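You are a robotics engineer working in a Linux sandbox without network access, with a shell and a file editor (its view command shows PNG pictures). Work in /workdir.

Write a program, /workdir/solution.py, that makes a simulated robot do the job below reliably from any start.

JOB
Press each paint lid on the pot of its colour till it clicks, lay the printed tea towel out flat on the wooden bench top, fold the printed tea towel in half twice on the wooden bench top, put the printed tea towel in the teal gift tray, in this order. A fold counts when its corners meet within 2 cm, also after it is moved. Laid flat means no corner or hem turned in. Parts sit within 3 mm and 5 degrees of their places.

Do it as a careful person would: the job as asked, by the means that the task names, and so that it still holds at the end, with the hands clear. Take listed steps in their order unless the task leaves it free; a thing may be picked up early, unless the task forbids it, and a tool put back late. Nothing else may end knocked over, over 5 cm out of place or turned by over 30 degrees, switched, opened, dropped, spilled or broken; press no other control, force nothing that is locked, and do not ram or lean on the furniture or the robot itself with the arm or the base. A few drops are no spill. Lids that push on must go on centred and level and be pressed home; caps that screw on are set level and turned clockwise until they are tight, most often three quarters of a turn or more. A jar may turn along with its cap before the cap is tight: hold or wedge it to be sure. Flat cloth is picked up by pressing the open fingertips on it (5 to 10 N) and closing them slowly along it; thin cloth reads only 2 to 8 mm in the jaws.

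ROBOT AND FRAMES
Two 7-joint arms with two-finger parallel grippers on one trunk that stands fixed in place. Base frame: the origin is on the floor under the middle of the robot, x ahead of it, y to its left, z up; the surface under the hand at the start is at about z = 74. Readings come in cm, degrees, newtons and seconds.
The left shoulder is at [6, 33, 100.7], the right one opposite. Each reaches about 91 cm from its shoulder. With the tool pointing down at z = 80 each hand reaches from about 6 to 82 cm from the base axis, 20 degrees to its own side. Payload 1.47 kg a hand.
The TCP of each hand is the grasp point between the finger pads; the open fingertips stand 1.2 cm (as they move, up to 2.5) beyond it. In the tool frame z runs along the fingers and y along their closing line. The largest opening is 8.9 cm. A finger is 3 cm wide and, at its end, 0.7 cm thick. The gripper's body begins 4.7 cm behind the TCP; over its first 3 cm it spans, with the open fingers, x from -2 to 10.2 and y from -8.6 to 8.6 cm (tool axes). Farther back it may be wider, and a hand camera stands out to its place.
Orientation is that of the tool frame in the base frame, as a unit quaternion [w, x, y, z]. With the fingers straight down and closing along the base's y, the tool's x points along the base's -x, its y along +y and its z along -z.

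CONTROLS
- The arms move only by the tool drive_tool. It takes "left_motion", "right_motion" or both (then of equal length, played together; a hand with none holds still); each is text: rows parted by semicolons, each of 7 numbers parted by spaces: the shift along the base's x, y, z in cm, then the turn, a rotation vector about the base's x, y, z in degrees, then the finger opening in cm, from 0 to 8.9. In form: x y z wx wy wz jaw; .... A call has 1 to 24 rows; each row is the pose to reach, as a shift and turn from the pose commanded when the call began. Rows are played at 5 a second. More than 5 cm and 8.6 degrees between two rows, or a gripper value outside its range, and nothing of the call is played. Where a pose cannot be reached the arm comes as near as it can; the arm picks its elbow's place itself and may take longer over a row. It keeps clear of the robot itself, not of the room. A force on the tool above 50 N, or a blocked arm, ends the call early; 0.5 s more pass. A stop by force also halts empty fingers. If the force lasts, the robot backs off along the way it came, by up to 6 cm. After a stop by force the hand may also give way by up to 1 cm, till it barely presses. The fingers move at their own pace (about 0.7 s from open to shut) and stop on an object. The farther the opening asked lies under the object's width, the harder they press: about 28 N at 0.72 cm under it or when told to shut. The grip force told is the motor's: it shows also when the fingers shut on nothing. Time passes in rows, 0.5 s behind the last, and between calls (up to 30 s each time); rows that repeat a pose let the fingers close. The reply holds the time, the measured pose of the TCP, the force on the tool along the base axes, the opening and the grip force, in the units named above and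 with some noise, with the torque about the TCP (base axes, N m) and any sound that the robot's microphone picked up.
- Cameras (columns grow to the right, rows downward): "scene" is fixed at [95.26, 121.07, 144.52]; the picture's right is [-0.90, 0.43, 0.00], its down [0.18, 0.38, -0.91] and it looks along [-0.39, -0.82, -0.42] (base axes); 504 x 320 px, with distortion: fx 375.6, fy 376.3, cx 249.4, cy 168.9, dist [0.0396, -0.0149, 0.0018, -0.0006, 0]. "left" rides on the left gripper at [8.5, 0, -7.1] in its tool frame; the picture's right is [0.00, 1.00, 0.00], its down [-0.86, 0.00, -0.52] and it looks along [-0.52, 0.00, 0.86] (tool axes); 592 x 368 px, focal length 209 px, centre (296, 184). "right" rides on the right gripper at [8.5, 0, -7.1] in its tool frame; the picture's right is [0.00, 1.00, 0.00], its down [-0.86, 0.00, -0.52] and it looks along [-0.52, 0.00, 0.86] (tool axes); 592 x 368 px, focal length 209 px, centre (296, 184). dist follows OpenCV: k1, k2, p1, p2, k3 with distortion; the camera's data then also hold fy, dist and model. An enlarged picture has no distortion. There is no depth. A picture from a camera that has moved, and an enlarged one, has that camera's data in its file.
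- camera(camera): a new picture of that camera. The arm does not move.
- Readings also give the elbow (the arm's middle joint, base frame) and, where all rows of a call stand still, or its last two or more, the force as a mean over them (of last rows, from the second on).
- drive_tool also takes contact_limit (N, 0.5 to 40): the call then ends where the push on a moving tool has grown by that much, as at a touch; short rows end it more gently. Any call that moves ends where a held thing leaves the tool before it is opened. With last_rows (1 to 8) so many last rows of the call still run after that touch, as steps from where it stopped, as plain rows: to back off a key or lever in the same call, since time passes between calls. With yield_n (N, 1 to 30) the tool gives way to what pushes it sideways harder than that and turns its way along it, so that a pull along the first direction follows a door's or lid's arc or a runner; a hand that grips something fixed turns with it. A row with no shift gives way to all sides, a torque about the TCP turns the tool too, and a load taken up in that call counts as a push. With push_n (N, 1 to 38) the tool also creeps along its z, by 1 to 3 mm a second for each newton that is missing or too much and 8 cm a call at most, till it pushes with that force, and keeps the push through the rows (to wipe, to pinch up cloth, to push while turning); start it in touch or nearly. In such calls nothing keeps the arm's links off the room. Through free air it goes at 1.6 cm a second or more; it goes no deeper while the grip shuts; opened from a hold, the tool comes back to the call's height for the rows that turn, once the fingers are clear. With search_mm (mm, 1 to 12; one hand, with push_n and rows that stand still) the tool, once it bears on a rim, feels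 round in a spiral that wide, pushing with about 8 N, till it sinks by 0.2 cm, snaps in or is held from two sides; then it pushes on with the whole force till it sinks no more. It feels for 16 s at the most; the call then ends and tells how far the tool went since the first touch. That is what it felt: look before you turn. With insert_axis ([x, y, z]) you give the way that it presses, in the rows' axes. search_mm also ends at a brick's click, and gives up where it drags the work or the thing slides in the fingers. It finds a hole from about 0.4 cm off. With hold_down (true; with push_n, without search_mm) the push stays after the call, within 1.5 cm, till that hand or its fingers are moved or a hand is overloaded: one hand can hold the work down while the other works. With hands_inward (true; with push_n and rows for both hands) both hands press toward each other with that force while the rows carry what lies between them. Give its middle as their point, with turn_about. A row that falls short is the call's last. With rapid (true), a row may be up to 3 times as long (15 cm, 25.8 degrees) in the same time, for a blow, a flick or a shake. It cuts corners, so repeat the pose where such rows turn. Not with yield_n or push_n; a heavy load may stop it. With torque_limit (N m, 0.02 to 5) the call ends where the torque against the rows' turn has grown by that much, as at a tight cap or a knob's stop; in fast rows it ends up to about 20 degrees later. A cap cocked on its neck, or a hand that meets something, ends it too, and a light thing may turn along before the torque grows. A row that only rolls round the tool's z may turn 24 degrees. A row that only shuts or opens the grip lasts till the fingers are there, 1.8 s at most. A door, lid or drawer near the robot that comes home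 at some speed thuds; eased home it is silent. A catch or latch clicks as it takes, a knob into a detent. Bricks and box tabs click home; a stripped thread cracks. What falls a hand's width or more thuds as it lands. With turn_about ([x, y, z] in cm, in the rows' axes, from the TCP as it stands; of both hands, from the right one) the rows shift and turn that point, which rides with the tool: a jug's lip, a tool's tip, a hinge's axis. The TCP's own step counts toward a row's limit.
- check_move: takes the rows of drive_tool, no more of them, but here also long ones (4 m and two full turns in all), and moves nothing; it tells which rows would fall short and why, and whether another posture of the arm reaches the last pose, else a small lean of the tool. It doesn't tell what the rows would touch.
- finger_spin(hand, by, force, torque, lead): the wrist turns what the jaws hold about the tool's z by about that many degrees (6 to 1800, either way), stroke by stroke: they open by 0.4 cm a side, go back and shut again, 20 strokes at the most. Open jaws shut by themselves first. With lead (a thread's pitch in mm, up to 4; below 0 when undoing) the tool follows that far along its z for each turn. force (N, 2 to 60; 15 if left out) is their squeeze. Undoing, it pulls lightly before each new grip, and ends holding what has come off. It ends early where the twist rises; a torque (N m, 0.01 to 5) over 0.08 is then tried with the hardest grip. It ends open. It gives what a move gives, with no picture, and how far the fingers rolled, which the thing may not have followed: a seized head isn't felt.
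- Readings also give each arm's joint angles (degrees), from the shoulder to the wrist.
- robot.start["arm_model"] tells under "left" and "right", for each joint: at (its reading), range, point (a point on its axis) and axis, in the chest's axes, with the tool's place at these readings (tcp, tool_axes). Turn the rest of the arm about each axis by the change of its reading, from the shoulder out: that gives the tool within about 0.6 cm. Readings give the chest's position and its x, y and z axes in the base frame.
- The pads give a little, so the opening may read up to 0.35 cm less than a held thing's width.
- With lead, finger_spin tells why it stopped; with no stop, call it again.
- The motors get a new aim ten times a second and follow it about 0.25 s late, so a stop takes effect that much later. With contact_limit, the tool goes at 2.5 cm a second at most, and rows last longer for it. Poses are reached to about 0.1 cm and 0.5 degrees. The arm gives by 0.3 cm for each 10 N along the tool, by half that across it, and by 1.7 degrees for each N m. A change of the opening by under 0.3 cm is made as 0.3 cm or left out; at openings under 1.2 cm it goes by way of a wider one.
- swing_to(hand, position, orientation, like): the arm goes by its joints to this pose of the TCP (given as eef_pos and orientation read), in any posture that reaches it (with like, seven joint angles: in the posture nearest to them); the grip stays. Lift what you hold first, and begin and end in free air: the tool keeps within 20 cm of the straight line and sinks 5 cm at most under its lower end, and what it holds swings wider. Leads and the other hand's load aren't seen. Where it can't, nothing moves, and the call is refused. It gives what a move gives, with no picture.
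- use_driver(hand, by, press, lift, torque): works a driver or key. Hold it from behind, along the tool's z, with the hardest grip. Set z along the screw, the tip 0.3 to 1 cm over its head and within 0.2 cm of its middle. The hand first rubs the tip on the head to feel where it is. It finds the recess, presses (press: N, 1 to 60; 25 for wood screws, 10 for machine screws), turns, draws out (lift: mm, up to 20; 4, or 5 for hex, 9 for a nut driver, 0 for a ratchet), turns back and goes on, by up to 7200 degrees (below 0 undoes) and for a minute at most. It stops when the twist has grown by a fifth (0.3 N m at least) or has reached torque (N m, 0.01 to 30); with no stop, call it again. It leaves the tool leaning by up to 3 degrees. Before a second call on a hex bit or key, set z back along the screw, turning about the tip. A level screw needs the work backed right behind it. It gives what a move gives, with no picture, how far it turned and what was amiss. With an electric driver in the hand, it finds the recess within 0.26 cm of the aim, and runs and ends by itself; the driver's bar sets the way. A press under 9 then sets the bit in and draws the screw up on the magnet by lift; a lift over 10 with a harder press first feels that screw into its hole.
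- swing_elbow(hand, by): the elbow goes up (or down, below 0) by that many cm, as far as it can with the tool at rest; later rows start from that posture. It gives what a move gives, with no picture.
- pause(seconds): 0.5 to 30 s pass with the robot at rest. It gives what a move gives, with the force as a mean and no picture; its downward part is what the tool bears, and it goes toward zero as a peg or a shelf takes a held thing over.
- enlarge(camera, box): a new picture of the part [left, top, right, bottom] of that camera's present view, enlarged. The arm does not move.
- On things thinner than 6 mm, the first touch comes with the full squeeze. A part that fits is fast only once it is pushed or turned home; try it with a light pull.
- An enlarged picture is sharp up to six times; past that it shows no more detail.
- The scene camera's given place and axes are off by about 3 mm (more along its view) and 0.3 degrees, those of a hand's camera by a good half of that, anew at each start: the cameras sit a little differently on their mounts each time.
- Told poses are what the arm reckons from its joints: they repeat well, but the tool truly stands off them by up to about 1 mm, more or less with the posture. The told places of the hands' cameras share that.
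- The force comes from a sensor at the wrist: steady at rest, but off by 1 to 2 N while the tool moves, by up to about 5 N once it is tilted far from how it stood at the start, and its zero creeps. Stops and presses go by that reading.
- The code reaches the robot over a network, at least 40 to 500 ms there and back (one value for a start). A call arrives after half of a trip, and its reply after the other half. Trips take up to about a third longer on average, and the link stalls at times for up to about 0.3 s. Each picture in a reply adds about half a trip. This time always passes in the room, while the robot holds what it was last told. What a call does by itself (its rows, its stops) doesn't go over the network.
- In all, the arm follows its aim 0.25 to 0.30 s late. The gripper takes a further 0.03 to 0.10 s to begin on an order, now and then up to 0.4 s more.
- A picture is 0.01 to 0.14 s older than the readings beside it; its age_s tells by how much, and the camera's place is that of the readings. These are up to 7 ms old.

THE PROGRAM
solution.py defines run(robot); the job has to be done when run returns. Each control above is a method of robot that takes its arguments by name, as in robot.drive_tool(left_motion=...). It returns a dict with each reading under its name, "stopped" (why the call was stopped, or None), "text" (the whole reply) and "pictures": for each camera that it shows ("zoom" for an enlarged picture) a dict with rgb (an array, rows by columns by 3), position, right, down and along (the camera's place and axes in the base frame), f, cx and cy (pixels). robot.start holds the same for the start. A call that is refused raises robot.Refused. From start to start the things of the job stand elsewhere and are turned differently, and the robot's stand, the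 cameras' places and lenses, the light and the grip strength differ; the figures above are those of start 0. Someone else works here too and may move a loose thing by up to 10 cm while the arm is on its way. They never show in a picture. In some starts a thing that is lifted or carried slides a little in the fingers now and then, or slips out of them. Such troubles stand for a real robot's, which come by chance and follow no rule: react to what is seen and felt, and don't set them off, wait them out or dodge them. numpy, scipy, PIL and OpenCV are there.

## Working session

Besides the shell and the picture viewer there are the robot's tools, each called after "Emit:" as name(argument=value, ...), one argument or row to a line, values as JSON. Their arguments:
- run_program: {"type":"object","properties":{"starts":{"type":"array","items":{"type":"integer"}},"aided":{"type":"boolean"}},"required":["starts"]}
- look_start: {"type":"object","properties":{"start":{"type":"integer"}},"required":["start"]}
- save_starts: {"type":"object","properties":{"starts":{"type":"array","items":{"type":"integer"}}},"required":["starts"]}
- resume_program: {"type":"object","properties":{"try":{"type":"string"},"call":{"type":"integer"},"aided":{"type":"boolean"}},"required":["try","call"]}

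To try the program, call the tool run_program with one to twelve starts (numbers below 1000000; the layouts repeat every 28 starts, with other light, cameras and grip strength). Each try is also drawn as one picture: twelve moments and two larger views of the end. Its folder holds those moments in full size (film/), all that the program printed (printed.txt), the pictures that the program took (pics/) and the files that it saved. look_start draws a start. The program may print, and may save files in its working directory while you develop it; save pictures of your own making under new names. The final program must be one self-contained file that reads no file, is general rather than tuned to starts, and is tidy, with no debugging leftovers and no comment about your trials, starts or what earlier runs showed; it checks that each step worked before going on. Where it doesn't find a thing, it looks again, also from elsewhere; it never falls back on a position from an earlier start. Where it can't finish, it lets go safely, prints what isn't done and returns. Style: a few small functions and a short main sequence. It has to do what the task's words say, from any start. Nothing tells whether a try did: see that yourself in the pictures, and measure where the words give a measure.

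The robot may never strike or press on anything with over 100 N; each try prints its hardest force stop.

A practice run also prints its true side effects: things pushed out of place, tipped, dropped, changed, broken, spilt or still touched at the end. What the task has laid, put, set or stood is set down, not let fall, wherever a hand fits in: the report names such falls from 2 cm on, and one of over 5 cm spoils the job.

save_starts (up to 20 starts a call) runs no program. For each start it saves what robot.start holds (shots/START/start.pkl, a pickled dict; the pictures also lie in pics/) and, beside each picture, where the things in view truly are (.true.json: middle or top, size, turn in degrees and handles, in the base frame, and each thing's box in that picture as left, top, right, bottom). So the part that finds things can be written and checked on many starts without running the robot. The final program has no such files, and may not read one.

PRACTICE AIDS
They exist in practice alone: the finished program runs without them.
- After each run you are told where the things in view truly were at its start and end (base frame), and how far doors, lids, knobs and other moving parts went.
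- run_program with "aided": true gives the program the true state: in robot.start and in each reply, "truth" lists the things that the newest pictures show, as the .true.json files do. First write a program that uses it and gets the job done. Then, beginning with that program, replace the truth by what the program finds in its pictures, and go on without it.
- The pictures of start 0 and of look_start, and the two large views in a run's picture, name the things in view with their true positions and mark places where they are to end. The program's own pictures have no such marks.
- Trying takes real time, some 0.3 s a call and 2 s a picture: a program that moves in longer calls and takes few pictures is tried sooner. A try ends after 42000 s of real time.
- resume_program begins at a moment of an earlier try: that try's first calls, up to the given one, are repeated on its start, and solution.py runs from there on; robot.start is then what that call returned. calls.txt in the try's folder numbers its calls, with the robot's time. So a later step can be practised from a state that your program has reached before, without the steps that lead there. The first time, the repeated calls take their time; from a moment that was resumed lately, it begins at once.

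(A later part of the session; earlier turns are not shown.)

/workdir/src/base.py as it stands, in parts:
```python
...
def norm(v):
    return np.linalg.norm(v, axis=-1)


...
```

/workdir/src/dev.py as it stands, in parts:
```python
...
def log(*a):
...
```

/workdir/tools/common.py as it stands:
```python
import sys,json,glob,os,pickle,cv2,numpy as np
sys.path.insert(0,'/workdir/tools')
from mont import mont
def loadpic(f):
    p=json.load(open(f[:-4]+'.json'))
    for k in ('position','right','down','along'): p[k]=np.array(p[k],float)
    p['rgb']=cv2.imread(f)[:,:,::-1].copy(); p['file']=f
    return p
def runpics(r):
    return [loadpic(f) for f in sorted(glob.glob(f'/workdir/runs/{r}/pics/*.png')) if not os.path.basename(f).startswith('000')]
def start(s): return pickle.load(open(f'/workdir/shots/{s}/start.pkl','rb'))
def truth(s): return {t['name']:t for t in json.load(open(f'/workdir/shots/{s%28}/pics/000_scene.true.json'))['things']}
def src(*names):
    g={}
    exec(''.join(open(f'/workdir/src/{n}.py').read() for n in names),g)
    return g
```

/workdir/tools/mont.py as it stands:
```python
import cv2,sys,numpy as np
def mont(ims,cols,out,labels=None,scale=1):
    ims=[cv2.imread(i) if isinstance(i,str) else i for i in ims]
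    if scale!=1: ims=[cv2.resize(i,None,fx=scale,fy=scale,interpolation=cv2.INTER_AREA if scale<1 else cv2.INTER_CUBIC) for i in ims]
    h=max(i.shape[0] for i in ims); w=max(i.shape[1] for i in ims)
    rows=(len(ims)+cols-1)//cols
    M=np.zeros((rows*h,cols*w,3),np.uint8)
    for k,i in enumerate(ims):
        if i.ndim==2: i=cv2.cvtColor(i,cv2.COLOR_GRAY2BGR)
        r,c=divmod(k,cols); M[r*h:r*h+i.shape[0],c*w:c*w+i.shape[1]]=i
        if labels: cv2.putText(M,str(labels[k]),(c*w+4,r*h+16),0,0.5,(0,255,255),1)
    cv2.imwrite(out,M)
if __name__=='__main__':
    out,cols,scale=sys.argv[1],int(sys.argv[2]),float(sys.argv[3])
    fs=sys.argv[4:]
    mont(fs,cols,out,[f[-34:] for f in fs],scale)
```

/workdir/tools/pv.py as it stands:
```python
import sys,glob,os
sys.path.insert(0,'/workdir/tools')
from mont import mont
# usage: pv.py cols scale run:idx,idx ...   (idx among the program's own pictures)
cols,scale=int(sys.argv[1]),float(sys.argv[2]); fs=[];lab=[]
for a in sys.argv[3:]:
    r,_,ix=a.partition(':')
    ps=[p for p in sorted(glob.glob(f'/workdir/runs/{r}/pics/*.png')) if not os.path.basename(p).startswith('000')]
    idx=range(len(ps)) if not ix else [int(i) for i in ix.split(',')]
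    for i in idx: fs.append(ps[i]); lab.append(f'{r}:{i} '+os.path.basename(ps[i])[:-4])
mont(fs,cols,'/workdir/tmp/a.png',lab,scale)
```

Emit:
run_program(
  starts=[35,39,51,46,48,50,53],
  aided=true,
)

```text
start 35: the program ran to its end; ended at 321 s after 197 calls; force stops 0; side effects: none; picture: runs/008_start35/film.png
truly, at the start (base frame, cm): red paint lid middle [56.6, -78.6, 74.6], turned 113.0 degrees; yellow paint lid middle [36.4, -53.1, 74.6], turned 44.0 degrees; green paint lid middle [43.4, -80.9, 74.6], turned 101.0 degrees; blue paint lid middle [45.4, -61.9, 75.5], turned 69.0 degrees; orange paint lid middle [35.4, -60.8, 75.5], turned 28.0 degrees; black paint lid middle [30.9, -71.1, 75.1], turned 18.0 degrees; printed tea towel middle [69.6, 17.8, 76.0], its own corners [[73.3, 24.9, 74.1], [66.0, 23.2, 74.1], [70.7, 19.8, 74.8], [71.8, 24.1, 75.3]], 21% lying open; wooden bench top top [67.3, -27.8, 74.0], turned 90.0 degrees; towel tray top [42.1, 11.2, 74.4], turned -91.0 degrees; teal gift tray middle [42.1, 11.2, 75.7], turned -91.0 degrees; lid board middle [41.3, -64.8, 74.4], turned -90.0 degrees
truly, at the end (base frame, cm): red paint lid middle [57.4, -58.3, 78.0], turned 114.0 degrees; yellow paint lid middle [57.7, -63.7, 78.0], turned 49.0 degrees; green paint lid middle [58.0, -69.1, 78.0], turned 104.0 degrees; blue paint lid middle [62.8, -58.1, 78.0], turned 132.0 degrees; orange paint lid middle [63.1, -63.4, 78.0], turned 31.0 degrees; black paint lid middle [63.4, -68.8, 78.0], turned -12.0 degrees; printed tea towel middle [69.6, 17.8, 76.0], its own corners [[73.3, 24.9, 74.1], [66.0, 23.2, 74.1], [70.7, 19.8, 74.8], [71.8, 24.1, 75.3]], 21% lying open; towel tray top [42.1, 11.2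, 74.4], turned -91.0 degrees; paint set middle [60.4, -63.6, 76.1], turned -87.0 degrees; lid board middle [41.3, -64.8, 74.4], turned -90.0 degrees; teal gift tray middle [42.1, 11.2, 75.7], turned -91.0 degrees

start 39: the program ran to its end; ended at 326 s after 209 calls; force stops 0; side effects: none; picture: runs/008_start39/film.png
truly, at the start (base frame, cm): red paint lid middle [45.0, -50.0, 75.3], turned 109.0 degrees; yellow paint lid middle [32.2, -60.9, 75.2], turned 73.0 degrees; green paint lid middle [45.7, -72.8, 74.6], turned -126.0 degrees; blue paint lid middle [38.8, -50.3, 75.2], turned -159.0 degrees; orange paint lid middle [37.4, -75.2, 74.6], turned -5.0 degrees; black paint lid middle [37.7, -41.4, 74.6], turned -41.0 degrees; printed tea towel middle [66.4, 24.3, 76.0], its own corners [[72.1, 30.0, 74.1], [64.7, 30.5, 74.1], [68.1, 25.9, 74.8], [70.5, 29.6, 75.3]], 21% lying open; wooden bench top top [67.3, -22.8, 74.0], turned 90.0 degrees; towel tray top [41.7, 15.7, 74.4], turned -90.0 degrees; lid board middle [42.4, -57.4, 74.4], turned -81.0 degrees; teal gift tray middle [41.7, 15.7, 75.7], turned -90.0 degrees
truly, at the end (base frame, cm): red paint lid middle [56.8, -53.0, 78.0], turned -167.0 degrees; yellow paint lid middle [57.0, -58.4, 78.0], turned 65.0 degrees; green paint lid middle [57.2, -63.8, 78.0], turned -129.0 degrees; blue paint lid middle [62.2, -52.8, 78.0], turned -77.0 degrees; orange paint lid middle [62.4, -58.2, 78.0], turned -6.0 degrees; black paint lid middle [62.6, -63.6, 78.0], turned -40.0 degrees; printed tea towel middle [66.4, 24.3, 76.0], its own corners [[72.1, 30.0, 74.1], [64.7, 30.5, 74.1], [68.1, 25.9, 74.8], [70.5, 29.6, 75.3]], 21% lying open; wooden bench top top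 [67.3, -22.8, 74.0], turned 90.0 degrees; towel tray top [41.7, 15.7, 74.4], turned -90.0 degrees; paint set middle [59.7, -58.3, 76.1], turned -88.0 degrees; lid board middle [42.9, -57.1, 74.4], turned -82.0 degrees; teal gift tray middle [41.7, 15.7, 75.7], turned -90.0 degrees

start 51: the program ran to its end; ended at 309 s after 180 calls; force stops 0; side effects: none; picture: runs/008_start51/film.png
truly, at the start (base frame, cm): red paint lid middle [34.1, -30.6, 74.6], turned -122.0 degrees; yellow paint lid middle [61.5, -52.7, 74.6], turned 114.0 degrees; green paint lid middle [35.0, -50.6, 74.6], turned 73.0 degrees; blue paint lid middle [46.6, -18.7, 74.6], turned -142.0 degrees; orange paint lid middle [56.1, -43.9, 75.4], turned -118.0 degrees; black paint lid middle [43.1, -27.7, 74.6], turned 113.0 degrees; printed tea towel middle [73.0, 44.3, 76.0], its own corners [[79.6, 48.8, 74.1], [72.4, 50.7, 74.1], [74.9, 45.4, 74.8], [77.9, 48.8, 75.3]], 21% lying open; wooden bench top top [72.3, -2.8, 74.0], turned 90.0 degrees; towel tray top [46.0, 36.8, 74.4], turned -87.0 degrees; teal gift tray middle [46.0, 36.8, 75.7], turned -87.0 degrees; lid board middle [46.3, -39.8, 74.4], turned -90.0 degrees; paint set middle [65.3, -38.8, 76.1], turned -90.0 degrees
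truly, at the end (base frame, cm): red paint lid middle [62.1, -33.1, 78.0], turned -126.0 degrees; yellow paint lid middle [62.0, -38.5, 78.0], turned 112.0 degrees; green paint lid middle [62.0, -43.9, 78.0], turned 73.0 degrees; blue paint lid middle [67.5, -33.2, 78.0], turned -141.0 degrees; orange paint lid middle [67.4, -38.6, 78.0], turned -103.0 degrees; black paint lid middle [67.4, -44.0, 78.0], turned 112.0 degrees; printed tea towel middle [73.0, 44.3, 76.0], its own corners [[79.6, 48.8, 74.1], [72.4, 50.7, 74.1], [74.9, 45.4, 74.8], [77.9, 48.8, 75.3]], 21% lying open; wooden bench top top [72.3, -2.8, 74.0], turned 90.0 degrees; towel tray top [46.0, 36.8, 74.4], turned -87.0 degrees; paint set middle [64.7, -38.5, 76.1], turned -91.0 degrees; lid board middle [46.3, -39.8, 74.4], turned -90.0 degrees; teal gift tray middle [46.0, 36.8, 75.7], turned -87.0 degrees

start 46: the program ran to its end; ended at 270 s after 207 calls; force stops 0; side effects: none; picture: runs/008_start46/film.png
truly, at the start (base frame, cm): red paint lid middle [53.4, -44.2, 74.6], turned -120.0 degrees; yellow paint lid middle [51.8, -64.5, 75.5], turned -77.0 degrees; green paint lid middle [36.7, -58.8, 75.1], turned 150.0 degrees; blue paint lid middle [39.2, -77.7, 74.6], turned -121.0 degrees; orange paint lid middle [45.3, -69.0, 75.5], turned -90.0 degrees; black paint lid middle [53.3, -81.5, 74.6], turned -90.0 degrees; printed tea towel middle [72.6, 19.2, 76.0], its own corners [[79.5, 23.2, 74.1], [72.5, 25.7, 74.1], [74.6, 20.3, 74.8], [77.9, 23.3, 75.2]], 21% lying open; wooden bench top top [72.3, -27.8, 74.0], turned 90.0 degrees; towel tray top [46.3, 12.8, 74.4], turned -94.0 degrees; teal gift tray middle [46.3, 12.8, 75.7], turned -94.0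 degrees; lid board middle [46.3, -64.8, 74.4], turned -90.0 degrees
truly, at the end (base frame, cm): red paint lid middle [62.6, -58.3, 78.0], turned -119.0 degrees; yellow paint lid middle [62.6, -63.7, 78.0], turned -77.0 degrees; green paint lid middle [62.6, -69.1, 78.0], turned -172.0 degrees; blue paint lid middle [68.0, -58.3, 78.0], turned -121.0 degrees; orange paint lid middle [68.0, -63.7, 78.0], turned 0.0 degrees; black paint lid middle [68.0, -69.1, 78.0], turned -83.0 degrees; printed tea towel middle [72.6, 19.2, 76.0], its own corners [[79.5, 23.2, 74.1], [72.5, 25.7, 74.1], [74.6, 20.3, 74.8], [77.9, 23.3, 75.2]], 21% lying open; wooden bench top top [72.3, -27.8, 74.0], turned 90.0 degrees; towel tray top [46.3, 12.8, 74.4], turned -94.0 degrees; paint set middle [65.3, -63.7, 76.1], turned -90.0 degrees; lid board middle [46.3, -64.8, 74.4], turned -90.0 degrees; teal gift tray middle [46.3, 12.8, 75.7], turned -94.0 degrees

start 48: the program ran to its end; ended at 282 s after 215 calls; force stops 0; side effects: none; picture: runs/008_start48/film.png
truly, at the start (base frame, cm): red paint lid middle [38.6, -46.7, 75.5], turned 157.0 degrees; yellow paint lid middle [27.2, -64.2, 74.6], turned 158.0 degrees; green paint lid middle [45.4, -44.8, 75.3], turned 11.0 degrees; blue paint lid middle [43.3, -54.0, 75.5], turned 9.0 degrees; orange paint lid middle [26.3, -47.2, 75.3], turned -168.0 degrees; black paint lid middle [23.5, -57.1, 74.6], turned -3.0 degrees; printed tea towel middle [62.5, 30.0, 76.0], its own corners [[67.8, 36.0, 74.1], [60.4, 36.1, 74.1], [64.1, 31.7, 74.8], [66.2, 35.6, 75.3]], 21% lying open; wooden bench top top [62.3, -12.8, 74.0], turned 90.0 degrees; towel tray top [34.6, 30.4, 74.4], turned -91.0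 degrees; teal gift tray middle [34.6, 30.4, 75.7], turned -91.0 degrees; lid board middle [36.3, -49.8, 74.4], turned -90.0 degrees; paint set middle [55.3, -48.8, 76.1], turned -90.0 degrees
truly, at the end (base frame, cm): red paint lid middle [52.6, -43.5, 78.0], turned 97.0 degrees; yellow paint lid middle [52.6, -48.9, 78.0], turned 158.0 degrees; green paint lid middle [52.7, -54.3, 78.0], turned -23.0 degrees; blue paint lid middle [58.0, -43.5, 78.0], turned -1.0 degrees; orange paint lid middle [26.4, -47.2, 75.3], turned -169.0 degrees; black paint lid middle [58.1, -54.3, 78.0], turned -3.0 degrees; printed tea towel middle [62.5, 30.0, 76.0], its own corners [[67.8, 36.0, 74.1], [60.4, 36.1, 74.1], [64.1, 31.7, 74.8], [66.2, 35.6, 75.3]], 21% lying open; wooden bench top top [62.3, -12.8, 74.0], turned 90.0 degrees; towel tray top [34.6, 30.4, 74.4], turned -91.0 degrees; paint set middle [55.3, -48.9, 76.1], turned -89.0 degrees; lid board middle [36.3, -49.8, 74.4], turned -90.0 degrees; teal gift tray middle [34.6, 30.4, 75.7], turned -91.0 degrees

start 50: the program ran to its end; ended at 297 s after 183 calls; force stops 0; side effects: none; picture: runs/008_start50/film.png
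truly, at the start (base frame, cm): red paint lid middle [32.7, -32.3, 74.6], turned -4.0 degrees; yellow paint lid middle [44.1, -52.4, 75.4], turned -175.0 degrees; green paint lid middle [33.9, -39.4, 74.6], turned -77.0 degrees; blue paint lid middle [42.0, -67.6, 74.6], turned 10.0 degrees; orange paint lid middle [49.4, -62.5, 74.6], turned 48.0 degrees; black paint lid middle [31.0, -55.7, 75.5], turned -68.0 degrees; printed tea towel middle [62.6, 34.8, 76.0], its own corners [[69.4, 38.9, 74.1], [62.5, 41.3, 74.1], [64.6, 35.9, 74.8], [67.9, 38.9, 75.3]], 21% lying open; wooden bench top top [62.3, -12.8, 74.0], turned 90.0 degrees; towel tray top [35.1, 28.1, 74.4], turned -94.0 degrees; teal gift tray middle [35.1, 28.1, 75.7], turned -94.0 degrees; paint set middle [55.3, -48.8, 76.1], turned -90.0 degrees; lid board middle [34.1, -50.7, 74.4], turned -85.0 degrees
truly, at the end (base frame, cm): red paint lid middle [52.3, -43.1, 78.0], turned -28.0 degrees; yellow paint lid middle [52.3, -48.5, 78.0], turned -179.0 degrees; green paint lid middle [52.3, -53.9, 78.0], turned -75.0 degrees; blue paint lid middle [57.7, -43.2, 78.0], turned 12.0 degrees; orange paint lid middle [57.7, -48.6, 78.0], turned 48.0 degrees; black paint lid middle [57.7, -54.0, 78.0], turned -78.0 degrees; printed tea towel middle [62.6, 34.8, 76.0], its own corners [[69.4, 38.9, 74.1], [62.5, 41.3, 74.1], [64.6, 35.9, 74.8], [67.9, 38.9, 75.3]], 21% lying open; wooden bench top top [62.3, -12.8, 74.0], turned 90.0 degrees; towel tray top [35.1, 28.1, 74.4], turned -94.0 degrees; paint set middle [55.0, -48.6, 76.1], turned -90.0 degrees; lid board middle [34.1, -50.7, 74.4], turned -85.0 degrees; teal gift tray middle [35.1, 28.1, 75.7], turned -94.0 degrees

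start 53: the program ran to its end; ended at 209 s after 164 calls; force stops 0; side effects: none; picture: runs/008_start53/film.png
truly, at the start (base frame, cm): red paint lid middle [54.8, -43.3, 75.5], turned -3.0 degrees; yellow paint lid middle [40.5, -25.8, 74.6], turned -162.0 degrees; green paint lid middle [47.1, -43.0, 75.5], turned 147.0 degrees; blue paint lid middle [49.2, -54.5, 74.6], turned -170.0 degrees; orange paint lid middle [41.4, -56.8, 74.6], turned 84.0 degrees; black paint lid middle [40.8, -46.7, 75.3], turned 82.0 degrees; printed tea towel middle [76.2, 46.7, 76.0], its own corners [[81.1, 53.1, 74.1], [73.6, 52.7, 74.1], [77.7, 48.5, 74.8], [79.5, 52.5, 75.3]], 21% lying open; wooden bench top top [72.3, -2.8, 74.0], turned 90.0 degrees; towel tray top [44.9, 37.5, 74.4], turned -88.0 degrees; teal gift tray middle [44.9, 37.5, 75.7], turned -88.0 degrees; lid board middle [46.3, -39.8, 74.4], turned -90.0 degrees; paint set middle [65.3, -38.8, 76.1], turned -90.0 degrees
truly, at the end (base frame, cm): red paint lid middle [62.6, -33.4, 78.0], turned 47.0 degrees; yellow paint lid middle [62.6, -38.8, 78.0], turned -132.0 degrees; green paint lid middle [62.6, -44.2, 78.0], turned 87.0 degrees; blue paint lid middle [68.0, -33.4, 78.0], turned -170.0 degrees; orange paint lid middle [68.0, -38.8, 78.0], turned 84.0 degrees; black paint lid middle [68.0, -44.2, 78.0], turned -7.0 degrees; printed tea towel middle [76.2, 46.7, 76.0], its own corners [[81.1, 53.1, 74.1], [73.6, 52.7, 74.1], [77.7, 48.5, 74.8], [79.5, 52.5, 75.3]], 21% lying open; wooden bench top top [72.3, -2.8, 74.0], turned 90.0 degrees; towel tray top [44.9, 37.5, 74.4], turned -88.0 degrees; paint set middle [65.3, -38.8, 76.1], turned -90.0 degrees; lid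 board middle [46.3, -39.8, 74.4], turned -90.0 degrees; teal gift tray middle [44.9, 37.5, 75.7], turned -88.0 degrees
```

```bash
cd /workdir && cat > tools/lidsum.py <<'EOF'
import glob,re,sys,numpy as np
for d in sorted(glob.glob('/workdir/runs/%s_*'%sys.argv[1]),key=lambda d:int(d.split('start')[-1])):
    out=[]
    for l in open(d+'/log.txt'):
        m=re.search(r'PIC (\d+)',l)
        if m: k=int(m.group(1))
        if l.startswith('LIDFIT'):
            v=eval(re.search(r'\[.*?\]',l).group(0)); q=float(re.search(r'\] (\S+)',l).group(1)); out.append('%s(%d t%.0f q%.2f)'%(l.split()[1][:3],k,np.hypot(*v[3:]),q))
        if l.startswith('SET '): out.append('z%.1f'%eval(l[4:])[2])
        if l.startswith('SETBACK'): out.append('!!'+' '.join(l.split()[3:6])+'@%d'%k)
        if 'heard' in l: out.append(re.search(r'heard: ([a-z, ]+)',l).group(1).upper()+'%.0f'%eval(re.search(r'F(\[.*?\])',l).group(1))[2]+';')
        if l.startswith(('OPEN','Trace')): out.append(l.strip()); break
    print(d.split('start')[-1],*out)
EOF
python3 tools/lidsum.py 008; grep -v PIC runs/008_start53/log.txt | sed -n 4,34p | cut -c1-190
```

```text
35 red(2 t2 q0.72) z0.1 SNAP14; yel(4 t1 q0.74) z0.2 SNAP12; gre(6 t2 q0.68) z0.5 SNAP18; ora(8 t1 q0.72) z0.6 SNAP14; blu(10 t2 q0.79) z0.5 SNAP22; bla(12 t15 q0.73) bla(13 t5 q0.62) !!lid sits badly@14 bla(16 t15 q0.73) bla(17 t18 q0.65) z0.5 SNAP25; OPEN set()
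39 red(1 t22 q0.81) red(2 t2 q0.80) !!lid sits badly@3 red(5 t26 q0.71) red(6 t20 q0.71) red(7 t14 q0.82) red(8 t20 q0.77) z0.1 SNAP17; yel(10 t17 q0.75) yel(11 t17 q0.75) z0.6 SNAP14; gre(13 t1 q0.70) z0.7 SNAP15; ora(15 t1 q0.78) z0.5 SNAP18; blu(17 t16 q0.86) blu(18 t19 q0.84) blu(19 t16 q0.84) blu(20 t18 q0.85) !!lid sits badly@21 blu(23 t17 q0.86) blu(24 t17 q0.85) blu(25 t17 q0.84) blu(26 t17 q0.84) z0.7 SNAP13; bla(28 t3 q0.69) z0.1 SNAP15; OPEN set()
46 red(1 t0 q0.74) !!fingers did not@1 red(3 t1 q0.76) z0.1 SNAP23; yel(5 t1 q0.68) z0.0 SNAP12; gre(7 t16 q0.72) gre(8 t15 q0.71) z-0.0 SNAP25; ora(10 t2 q0.75) z-0.0 SNAP25; blu(12 t2 q0.88) z0.0 SNAP22; bla(14 t17 q0.65) bla(15 t40 q0.54) !!lid sits badly@16 bla(18 t1 q0.68) z0.0 SNAP21; OPEN set()
48 red(1 t3 q0.76) z0.1 SNAP21; yel(3 t1 q0.76) !!fingers did not@3 yel(5 t1 q0.75) z0.0 SNAP12; gre(7 t17 q0.74) gre(8 t21 q0.64) gre(9 t20 q0.59) z0.1 SNAP25; ora(11 t23 q0.80) ora(12 t23 q0.79) !!fingers did not@12 ora(14 t22 q0.79) ora(15 t23 q0.79) !!fingers did not@15 ora(17 t23 q0.79) ora(18 t23 q0.79) !!fingers did not@18 ora(20 t23 q0.79) ora(21 t23 q0.79) !!fingers did not@21 ora(23 t23 q0.79) ora(24 t23 q0.80) !!fingers did not@24 ora(26 t23 q0.79) ora(27 t23 q0.79) !!fingers did not@27 blu(28 t4 q0.79) z0.0 SNAP26; bla(30 t4 q0.77) z0.0 SNAP22; OPEN {'orange'}
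50 yel(1 t21 q0.76) yel(2 t25 q0.63) z-0.0 SNAP26; gre(4 t2 q0.70) z0.5 SNAP22; red(6 t2 q0.78) !!fingers did not@6 red(8 t1 q0.76) z0.5 SNAP22; ora(10 t1 q0.77) z0.0 SNAP23; blu(12 t1 q0.86) z0.5 SNAP17; bla(14 t1 q0.76) z-0.0 SNAP23; OPEN set()
51 red(1 t1 q0.84) !!fingers did not@1 red(3 t1 q0.82) z0.6 SNAP19; yel(5 t1 q0.77) z0.7 SNAP22; gre(7 t2 q0.75) z0.7 SNAP14; ora(9 t21 q0.84) ora(10 t51 q0.57) z0.5 SNAP13; blu(12 t2 q0.86) z0.7 SNAP23; bla(14 t34 q0.74) bla(15 t0 q0.81) z0.5 SNAP15; OPEN set()
53 red(1 t1 q0.76) z0.1 SNAP17; yel(3 t1 q0.75) z0.0 SNAP15; gre(5 t1 q0.65) z0.1 SNAP19; ora(7 t1 q0.81) z0.1 SNAP26; blu(9 t4 q0.86) z0.1 SNAP24; bla(11 t22 q0.76) bla(12 t22 q0.75) z0.0 SNAP23; OPEN set()
#5 [29] t=10.9  r n=20 [55.31, -43.18, 83.15, 180.0, 0.11, 0.46] F[0.3, -0.1, 0.5] w5.39 j7=7 |   
#6 [32] t=11.7  r n=1 [55.2, -43.27, 82.21, 180.11, -0.11, 0.11] F[0.1, 0.2, 0.2] w5.39 j7=8 |   
LIDFIT red [54.95, -43.28, 75.78, -0.61, -1.01] 0.7599999904632568 {'name': 'red paint lid', 'centre': [54.8, -43.3, 75.5], 'size': [4.1, 4.1, 1.2], 'yaw': -3.0, 'tilt': 0, 'foot_top_z': [74
#8 [39] t=14.1  r n=7 [54.98, -43.27, 80.79, 129.59, -0.2, -0.16] F[0.0, -0.2, 0.1] w5.39 j7=54 |   
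#9 [45] t=16.9  r n=11 [54.9, -43.33, 75.61, 130.31, 0.11, -0.3] F[-0.2, 0.2, 0.1] w5.39 j7=58 | {'contact_limit': 4}  
#10 [52] t=18.7  r n=1 [54.94, -43.3, 75.59, 130.31, 0.26, -0.25] F[-0.1, 0.0, 0.2] w4.00 j7=58 |   
#11 [57] t=19.7  r n=2 [54.91, -43.28, 80.65, 130.2, -0.06, 0.41] F[-0.1, -0.2, -0.2] w4.00 j7=53 |   
#12 [65] t=21.7  r n=7 [62.68, -33.37, 85.25, 179.77, 0.0, 0.11] F[0.0, 0.3, 0.3] w4.00 j7=20 |   
RIMFIT red [62.66, -33.33, 78.33, 0.0, 0.0] 0.7900000214576721 red 50.56999969482422
INHAND red [-0.07, 0.1, 0.0, -0.25, 0.64] 0.7300000190734863 {'name': 'red paint lid', 'centre': [62.5, -33.3, 85.1], 'size': [4.1, 4.1, 1.2], 'yaw': 47.0, 'tilt': 0, 'foot_top_z': [84.5, 85
#14 [74] t=23.7  r n=4 [62.71, -33.42, 79.16, 179.66, -0.0, -0.34] F[-0.3, 0.2, -0.2] w4.00 j7=23 |   
#15 [84] t=26.3  r n=10 [62.69, -33.42, 78.28, 179.77, 0.34, 0.23] F[0.3, 1.7, 0.7] w4.00 j7=23 | {'contact_limit': 3}  
SET [-0.04, 0.01, 0.05, 0.0, 0.34, 0.23]
#16 [88] t=27.3  r n=1 [62.68, -33.44, 78.26, 179.77, 0.34, 0.23] F[-0.3, 0.0, 0.6] w4.64 j7=23 |   
#17 [91] t=28.3  r n=2 [62.61, -33.52, 80.74, 179.66, 0.34, 0.23] F[-0.3, 0.8, 0.0] w4.64 j7=22 |   
#18 [94] t=29.6  r n=1 [62.64, -33.47, 80.79, 179.89, 0.34, 0.23] F[-0.1, 0.2, -0.1] w0.00 j7=22 |   
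#19 [96] t=30.4  r n=1 [62.64, -33.5, 79.77, 179.89, -0.34, 0.0] F[0.0, 0.4, 0.0] w0.00 j7=22 |   
#20 [104] t=32.8  r n=8 [62.72, -33.52, 78.72, 179.89, -0.23, -0.11] F[0.2, 0.2, 1.3] w0.00 j7=23 | {'contact_limit': 4} stopped in row 8 (right hand): the force on the tool changed by as mu
#21 [108] t=33.6  r n=1 [62.71, -33.49, 78.71, 179.89, -0.23, -0.11] F[-0.5, -0.4, 3.9] w0.00 j7=23 |   
#22 [111] t=34.4  r n=1 [62.74, -33.48, 78.69, 179.89, -0.23, -0.11] F[-2.7, -0.4, 7.6] w0.00 j7=23 |   
#23 [115] t=35.3  r n=1 [62.74, -33.47, 78.68, 180.0, 0.0, -0.11] F[-1.8, 0.0, 10.0] w0.00 j7=23 |   
#24 [119] t=36.1  r n=1 [62.75, -33.47, 78.67, 180.0, 0.0, -0.11] F[-3.4, -0.4, 13.4] w0.00 j7=23 |   
#25 [122] t=36.9  r n=1 [62.73, -33.48, 78.64, 180.0, 0.23, -0.11] F[-1.4, 0.2, 14.4] w0.00 j7=23 |   
#26 [125] t=37.7  r n=1 [62.71, -33.47, 78.57, 180.0, 0.11, -0.11] F[-3.2, 0.0, 17.0] w0.00 j7=23 |   ['heard: snap']
#27 [129] t=39.0  r n=3 [62.45, -33.59, 81.51, 180.0, -0.23, -0.11] F[0.3, 0.7, -0.2] w0.00 j7=22 |   
#28 [134] t=40.9  r n=6 [40.42, -25.79, 83.11, 179.89, 0.23, -0.34] F[-0.5, 0.5, -0.1] w5.39 j7=33 |   
#29 [137] t=41.7  r n=1 [40.57, -25.7, 82.29, 179.89, -0.34, 0.34] F[0.2, 0.2, 0.4] w5.39 j7=31 |   
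LIDFIT yellow [40.67, -25.79, 74.91, -0.67, 0.15] 0.75 {'name': 'yellow paint lid', 'centre': [40.5, -25.8, 74.6], 'size': [4.1, 4.1, 1.2], 'yaw': -162.0, 'tilt': 0, 'foot_top_z': [74.0, 75.
#31 [142] t=43.5  r n=4 [40.62, -25.8, 79.9, 150.2, -0.03, -0.11] F[0.1, -0.2, 0.3] w5.39 j7=55 |   
#32 [149] t=46.3  r n=11 [40.76, -25.87, 74.71, 149.98, 0.19, -0.17] F[0.4, -0.2, 0.2] w5.43 j7=33 | {'contact_limit': 4}  
#33 [152] t=47.4  r n=1 [40.71, -25.78, 74.71, 149.98, 0.19, -0.17] F[0.7, -0.3, 0.6] w4.00 j7=33 |   
```

```bash
cd /workdir && for a in "48 12" "46 1" "50 6" "51 1"; do set -- $a; grep -A8 "PIC $2 " runs/008_start$1/log.txt | grep -v PIC | cut -c1-215 | head -5;  grep -A1 "PIC $(($2+2)) " runs/008_start$1/log.txt | tail -1 | cut -c1-140; done; grep -A8 "PIC 20 " runs/008_start39/log.txt | grep -v PIC | cut -c1-200;  grep -A3 -E "RIMFIT (green|red)" runs/008_start50/log.txt | cut -c1-180; python3 tools/pv.py 4 0.6 008_start35:13 008_start39:2,21 008_start46:14,15 008_start51:10,14 008_start48:12
```

```text
LIDFIT orange [26.26, -47.31, 75.36, 23.06, -0.69] 0.7900000214576721 {'name': 'orange paint lid', 'centre': [26.4, -47.2, 75.3], 'size': [4.1, 4.1, 1.2], 'yaw': -169.0, 'tilt': 23, 'foot_top_z': [73.9, 76.8]}
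#97 [432] t=128.6  r n=1 [23.69, -47.48, 81.82, 180.12, 22.26, 0.25] F[-0.4, -0.1, 0.0] w5.40 j7=-13 |   ['right hand out of reach, approached as far as the arm can: row 1 (row 1: joint 2, 4 at its end (1 is at the 
#98 [435] t=129.6  r n=15 [23.87, -47.61, 81.54, 180.12, 22.26, 0.25] F[-0.5, 0.0, -0.1] w5.40 j7=-12 | {'contact_limit': 4}  ['right hand out of reach, approached as far as the arm can: row 2 (row 2: joint 2, 4 at 
#99 [439] t=131.0  r n=1 [23.86, -47.61, 81.54, 180.12, 22.26, 0.25] F[-0.4, 0.1, -0.2] w0.00 j7=-12 |   
#100 [443] t=132.4  r n=1 [23.86, -47.61, 81.54, 180.12, 22.26, 0.25] F[-0.3, 0.0, -0.1] w5.40 j7=-12 |   
LIDFIT orange [26.27, -47.3, 75.29, 22.42, -0.09] 0.7900000214576721 {'name': 'orange paint lid', 'centre': [26.4, -47.2, 75.3], 'size': [4.
LIDFIT red [53.6, -44.18, 74.85, 0.19, -0.3] 0.7400000095367432 {'name': 'red paint lid', 'centre': [53.4, -44.2, 74.6], 'size': [4.1, 4.1, 1.2], 'yaw': -120.0, 'tilt': 0, 'foot_top_z': [74.0, 75.2]}
#9 [53] t=20.8  r n=1 [53.55, -44.18, 79.89, 180.0, 0.34, 0.0] F[0.2, 0.2, -0.4] w5.39 j7=-16 |   
#10 [60] t=23.6  r n=11 [53.62, -44.19, 74.62, 180.0, 0.34, 0.0] F[0.2, 0.0, 0.2] w5.39 j7=-18 | {'contact_limit': 4}  
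#11 [63] t=24.9  r n=1 [53.61, -44.16, 74.59, 180.11, -0.23, -0.23] F[0.2, -0.1, 0.2] w0.00 j7=-17 |   
#12 [66] t=26.1  r n=1 [53.61, -44.16, 74.59, 180.11, -0.23, -0.23] F[0.3, -0.3, 0.1] w5.37 j7=-17 |   
LIDFIT red [50.88, -39.3, 74.84, -1.34, 0.2] 0.7599999904632568 {'name': 'red paint lid', 'centre': [50.7, -39.3, 74.6], 'size': [4.1, 4.1, 
LIDFIT red [32.73, -32.36, 74.55, 0.11, 2.2] 0.7799999713897705 {'name': 'red paint lid', 'centre': [32.7, -32.3, 74.6], 'size': [4.1, 4.1, 1.2], 'yaw': -4.0, 'tilt': 0, 'foot_top_z': [74.0, 75.2]}
#65 [434] t=111.9  r n=1 [32.75, -32.4, 79.62, 179.89, 0.11, -0.0] F[-0.2, -0.1, 0.2] w5.40 j7=17 |   
#66 [443] t=114.9  r n=11 [32.79, -32.37, 74.35, 179.89, 0.11, -0.0] F[-0.3, 0.4, 0.2] w5.40 j7=15 | {'contact_limit': 4}  
#67 [448] t=116.4  r n=1 [32.79, -32.36, 74.34, 179.89, -0.0, -0.34] F[-0.3, 0.3, 0.2] w0.00 j7=15 |   
#68 [453] t=117.8  r n=1 [32.79, -32.36, 74.34, 179.89, -0.0, -0.34] F[-0.3, 0.3, 0.2] w5.40 j7=15 |   
LIDFIT red [40.99, -37.45, 74.55, -0.34, 0.78] 0.7599999904632568 {'name': 'red paint lid', 'centre': [41.0, -37.4, 74.6], 'size': [4.1, 4.1
LIDFIT red [34.29, -30.66, 74.64, -1.14, -0.84] 0.8399999737739563 {'name': 'red paint lid', 'centre': [34.1, -30.6, 74.6], 'size': [4.1, 4.1, 1.2], 'yaw': -122.0, 'tilt': 0, 'foot_top_z': [74.0, 75.2]}
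#8 [40] t=15.4  r n=1 [34.27, -30.65, 79.62, 179.77, -0.11, 0.23] F[0.2, 0.1, -0.3] w5.41 j7=7 |   
#9 [48] t=18.6  r n=11 [34.3, -30.62, 74.94, 180.34, -0.12, 0.34] F[-1.4, -0.5, 3.3] w5.41 j7=6 | {'contact_limit': 4} stopped in row 11 (right hand): the force on the tool changed by as much as was asked; the comma
#10 [52] t=19.7  r n=1 [34.31, -30.61, 74.95, 180.34, -0.12, 0.23] F[0.0, -0.3, 0.6] w5.41 j7=6 |   
SETBACK red the fingers did not get the lid
LIDFIT red [36.61, -28.53, 74.68, 0.38, 1.37] 0.8199999928474426 {'name': 'red paint lid', 'centre': [36.4, -28.5, 74.6], 'size': [4.1, 4.1,
LIDFIT blue [38.95, -50.26, 75.05, -10.34, 15.01] 0.8500000238418579 {'name': 'blue paint lid', 'centre': [38.9, -50.3, 75.2], 'size': [4.1, 4.1, 1.2], 'yaw': -159.0, 'tilt': 17, 'foot_top_z': [73.9, 
#141 [913] t=229.2  r n=6 [39.87, -51.63, 79.83, 124.85, -10.64, 15.17] F[-0.5, 0.0, 0.0] w5.40 j7=15 |   
#142 [921] t=232.3  r n=11 [39.03, -50.26, 75.15, 124.33, -10.28, 14.8] F[-0.6, -0.1, 0.6] w5.40 j7=15 | {'contact_limit': 4} stopped in row 11 (right hand): the force on the tool changed by as much a
#143 [927] t=233.8  r n=1 [39.01, -50.39, 75.3, 124.38, -10.18, 14.48] F[-0.6, -0.8, 4.7] w3.96 j7=15 |   
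#144 [934] t=235.2  r n=4 [38.89, -50.08, 80.52, 124.56, 0.06, 0.36] F[-0.7, 0.1, 0.1] w3.96 j7=28 |   
#145 [942] t=237.2  r n=7 [62.85, -53.3, 85.16, 179.77, 0.11, -0.11] F[-0.1, -0.3, 0.0] w3.96 j7=-19 |   
RIMFIT blue [62.2, -52.7, 78.01, 0.0, 0.0] 0.7799999713897705 blue 47.380001068115234
RIMFIT green [52.62, -54.26, 78.02, 0.0, 0.0] 0.7699999809265137 black 54.13999938964844
INHAND green [-0.12, -0.06, 0.11, -0.85, 1.08] 0.6800000071525574 {'name': 'green paint lid', 'centre': [52.5, -54.2, 85.7], 'size': [4.1, 4.1, 1.2], 'yaw': -77.0, 'tilt': 0, 'foot
#42 [211] t=65.0  r n=4 [52.69, -54.13, 78.77, 179.89, 0.11, -0.0] F[-0.1, 0.0, 0.3] w3.96 j7=-43 |   
#43 [219] t=66.9  r n=1 [52.79, -54.15, 78.81, 179.89, 0.11, -0.11] F[0.1, 0.1, 0.4] w3.96 j7=-43 |   
--
RIMFIT red [52.66, -43.28, 78.01, 0.0, 0.0] 0.8199999928474426 red 44.77000045776367
INHAND red [-0.08, -0.07, 0.04, -0.23, 0.45] 0.7799999713897705 {'name': 'red paint lid', 'centre': [52.9, -43.3, 85.4], 'size': [4.1, 4.1, 1.2], 'yaw': -28.0, 'tilt': 1, 'foot_top
#81 [530] t=139.6  r n=4 [52.59, -43.18, 78.82, 178.74, -0.23, 0.35] F[0.0, -0.1, 0.2] w4.04 j7=-28 |   
#82 [535] t=140.7  r n=1 [52.79, -43.14, 78.91, 178.85, -0.0, -0.34] F[0.1, 0.0, -0.3] w4.04 j7=-27 |   
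```

View /workdir/tmp/a.png

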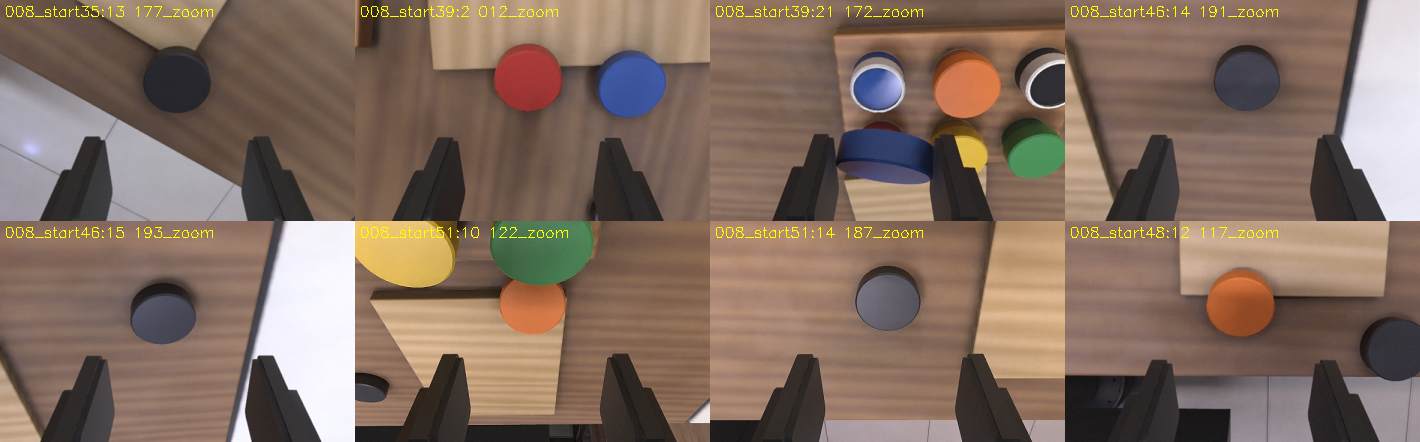

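```bash
cd /workdir && cat > tools/ik.py <<'EOF'
import sys; sys.path.insert(0,'/workdir/tools')
from common import *
from scipy.spatial.transform import Rotation as Rot
from scipy.optimize import least_squares
G=src('base')
S=start(0); M=S['arm_model']
def joints(h): return M[h]['joints'] if isinstance(M[h],dict) and 'joints' in M[h] else None
def fk(h,q):
    R=np.eye(3); t=np.zeros(3)
    for j,a in zip(joints(h),q):
        r=Rot.from_rotvec(np.array(j['axis'])*(a-j['at']),degrees=True).as_matrix(); p=np.array(j['point'])
        t=t+R@(p-r@p); R=R@r
    return R@np.array(M[h]['tcp'])+t+[0,0,100.73], R@np.array(M[h]['tool_axes']).T
def ik(h,p,q0=None):
    J=joints(h); lo,hi=np.array([j['range'] for j in J]).T
    q0=np.clip(q0 if q0 is not None else [0,0,0,110,0,70,0],lo+1,hi-1); T=G['tcp'](p); Rg=G['rotation'](p).as_matrix()
    def f(q):
        t,R=fk(h,q); return np.r_[t-T,20*Rot.from_matrix(R@Rg.T).as_rotvec(),1e-4*(q-q0)]
    r=least_squares(f,q0,bounds=(lo,hi),max_nfev=60); return r.x,np.linalg.norm(r.fun[:6])
if __name__=='__main__':
    print([j['range'] for j in joints('right')])
    for z in (74,85,100,115):
        for lean in (0,15,-15):
            print(z,lean,[(r,round(ik('right',G['pose']((6+r,-33),z,180,(lean,0)))[1],1)) for r in (10,13,16,19,22,25,28)])
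EOF
python3 tools/ik.py; grep -h -o "out of reach[^']*" runs/00[5678]*/log.txt | sed 's/row [0-9]*//g' | cut -c1-150 | sort | uniq -c | sort -rn | head -5
```

```text
      3 out of reach, approached as far as the arm can:  (: the arm would meet the other arm; short by 0.4 cm and 0.0 degrees)
      3 out of reach, approached as far as the arm can:  (: joint 2, 4 at its end (1 is at the shoulder); short by 0.6 cm and 0.0 degrees)
      3 out of reach, approached as far as the arm can:  (: joint 2, 4 at its end (1 is at the shoulder); short by 0.5 cm and 0.0 degrees)
      2 out of reach, approached as far as the arm can:  (: joint 2, 4 at its end (1 is at the shoulder); short by 2.0 cm and 2.0 degrees)
      1 out of reach, approached as far as the arm can:  (: the arm would meet the other arm; short by 4.3 cm and 0.0 degrees)Traceback (most recent call last):
  File "/workdir/tools/ik.py", line 21, in <module>
    print([j['range'] for j in joints('right')])
                               ~~~~~~^^^^^^^^^
TypeError: 'NoneType' object is not iterable
```

```bash
cd /workdir && python3 -c "
import pickle; m=pickle.load(open('shots/0/start.pkl','rb'))['arm_model']; print(m['right'])"
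```

```text
{'at': [73.64, -17.37, -61.55, 116.37, -15.93, 72.68, -162.05], 'range': [[-175.0, 175.0], [-116.0, 118.0], [-175.0, 175.0], [-3.0, 181.0], [-175.0, 175.0], [-95.0, 178.0], [-175.0, 175.0]], 'point': [[6.0, -33.0, 0.0], [6.0, -33.0, 0.0], [3.54, -41.39, 27.96], [8.64, -40.4, 28.71], [42.5, -31.59, 25.67], [42.5, -31.59, 25.67], [49.73, -29.23, 15.98]], 'axis': [[0.0, 0.0, 1.0], [-0.9595, 0.2816, 0.0], [-0.0841, -0.2864, 0.9544], [-0.2208, 0.9393, 0.2625], [0.9079, 0.2963, -0.2966], [-0.3101, 0.9507, 0.0004], [0.001, 0.0008, -1.0]], 'slides': [False, False, False, False, False, False, False], 'tcp': [49.75, -29.22, 1.0], 'tool_axes': [[-1.0, -0.002, -0.001], [-0.002, 1.0, 0.0008], [0.001, 0.0008, -1.0]]}
```

```bash
cd /workdir && sed -i "s/^def joints(h).*/def joints(h): return [dict(at=a,range=r,point=p,axis=x) for a,r,p,x in zip(*(M[h][k] for k in ('at','range','point','axis')))]/" tools/ik.py && python3 tools/ik.py
```

```text
[[-175.0, 175.0], [-116.0, 118.0], [-175.0, 175.0], [-3.0, 181.0], [-175.0, 175.0], [-95.0, 178.0], [-175.0, 175.0]]
74 0 [(10, np.float64(4.5)), (13, np.float64(2.7)), (16, np.float64(1.0)), (19, np.float64(0.0)), (22, np.float64(0.0)), (25, np.float64(0.0)), (28, np.float64(0.0))]
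74 15 [(10, np.float64(9.0)), (13, np.float64(7.3)), (16, np.float64(5.5)), (19, np.float64(0.0)), (22, np.float64(0.0)), (25, np.float64(0.0)), (28, np.float64(0.0))]
74 -15 [(10, np.float64(0.0)), (13, np.float64(0.0)), (16, np.float64(0.0)), (19, np.float64(0.0)), (22, np.float64(0.0)), (25, np.float64(0.0)), (28, np.float64(0.0))]
85 0 [(10, np.float64(0.1)), (13, np.float64(0.0)), (16, np.float64(0.0)), (19, np.float64(0.0)), (22, np.float64(0.0)), (25, np.float64(0.0)), (28, np.float64(0.0))]
85 15 [(10, np.float64(4.0)), (13, np.float64(3.0)), (16, np.float64(1.8)), (19, np.float64(0.6)), (22, np.float64(0.0)), (25, np.float64(0.0)), (28, np.float64(0.0))]
85 -15 [(10, np.float64(0.0)), (13, np.float64(0.0)), (16, np.float64(0.0)), (19, np.float64(0.0)), (22, np.float64(0.0)), (25, np.float64(0.0)), (28, np.float64(0.0))]
100 0 [(10, np.float64(0.0)), (13, np.float64(0.0)), (16, np.float64(0.0)), (19, np.float64(0.0)), (22, np.float64(0.0)), (25, np.float64(0.0)), (28, np.float64(0.0))]
100 15 [(10, np.float64(0.0)), (13, np.float64(0.0)), (16, np.float64(0.0)), (19, np.float64(0.0)), (22, np.float64(0.0)), (25, np.float64(0.0)), (28, np.float64(0.0))]
100 -15 [(10, np.float64(0.0)), (13, np.float64(0.0)), (16, np.float64(0.0)), (19, np.float64(0.0)), (22, np.float64(0.0)), (25, np.float64(0.0)), (28, np.float64(0.0))]
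115 0 [(10, np.float64(0.0)), (13, np.float64(0.0)), (16, np.float64(0.0)), (19, np.float64(0.0)), (22, np.float64(0.0)), (25, np.float64(0.0)), (28, np.float64(0.0))]
115 15 [(10, np.float64(0.0)), (13, np.float64(0.0)), (16, np.float64(0.0)), (19, np.float64(0.0)), (22, np.float64(0.0)), (25, np.float64(0.0)), (28, np.float64(0.0))]
115 -15 [(10, np.float64(0.0)), (13, np.float64(0.0)), (16, np.float64(0.0)), (19, np.float64(0.0)), (22, np.float64(0.0)), (25, np.float64(0.0)), (28, np.float64(0.0))]
```

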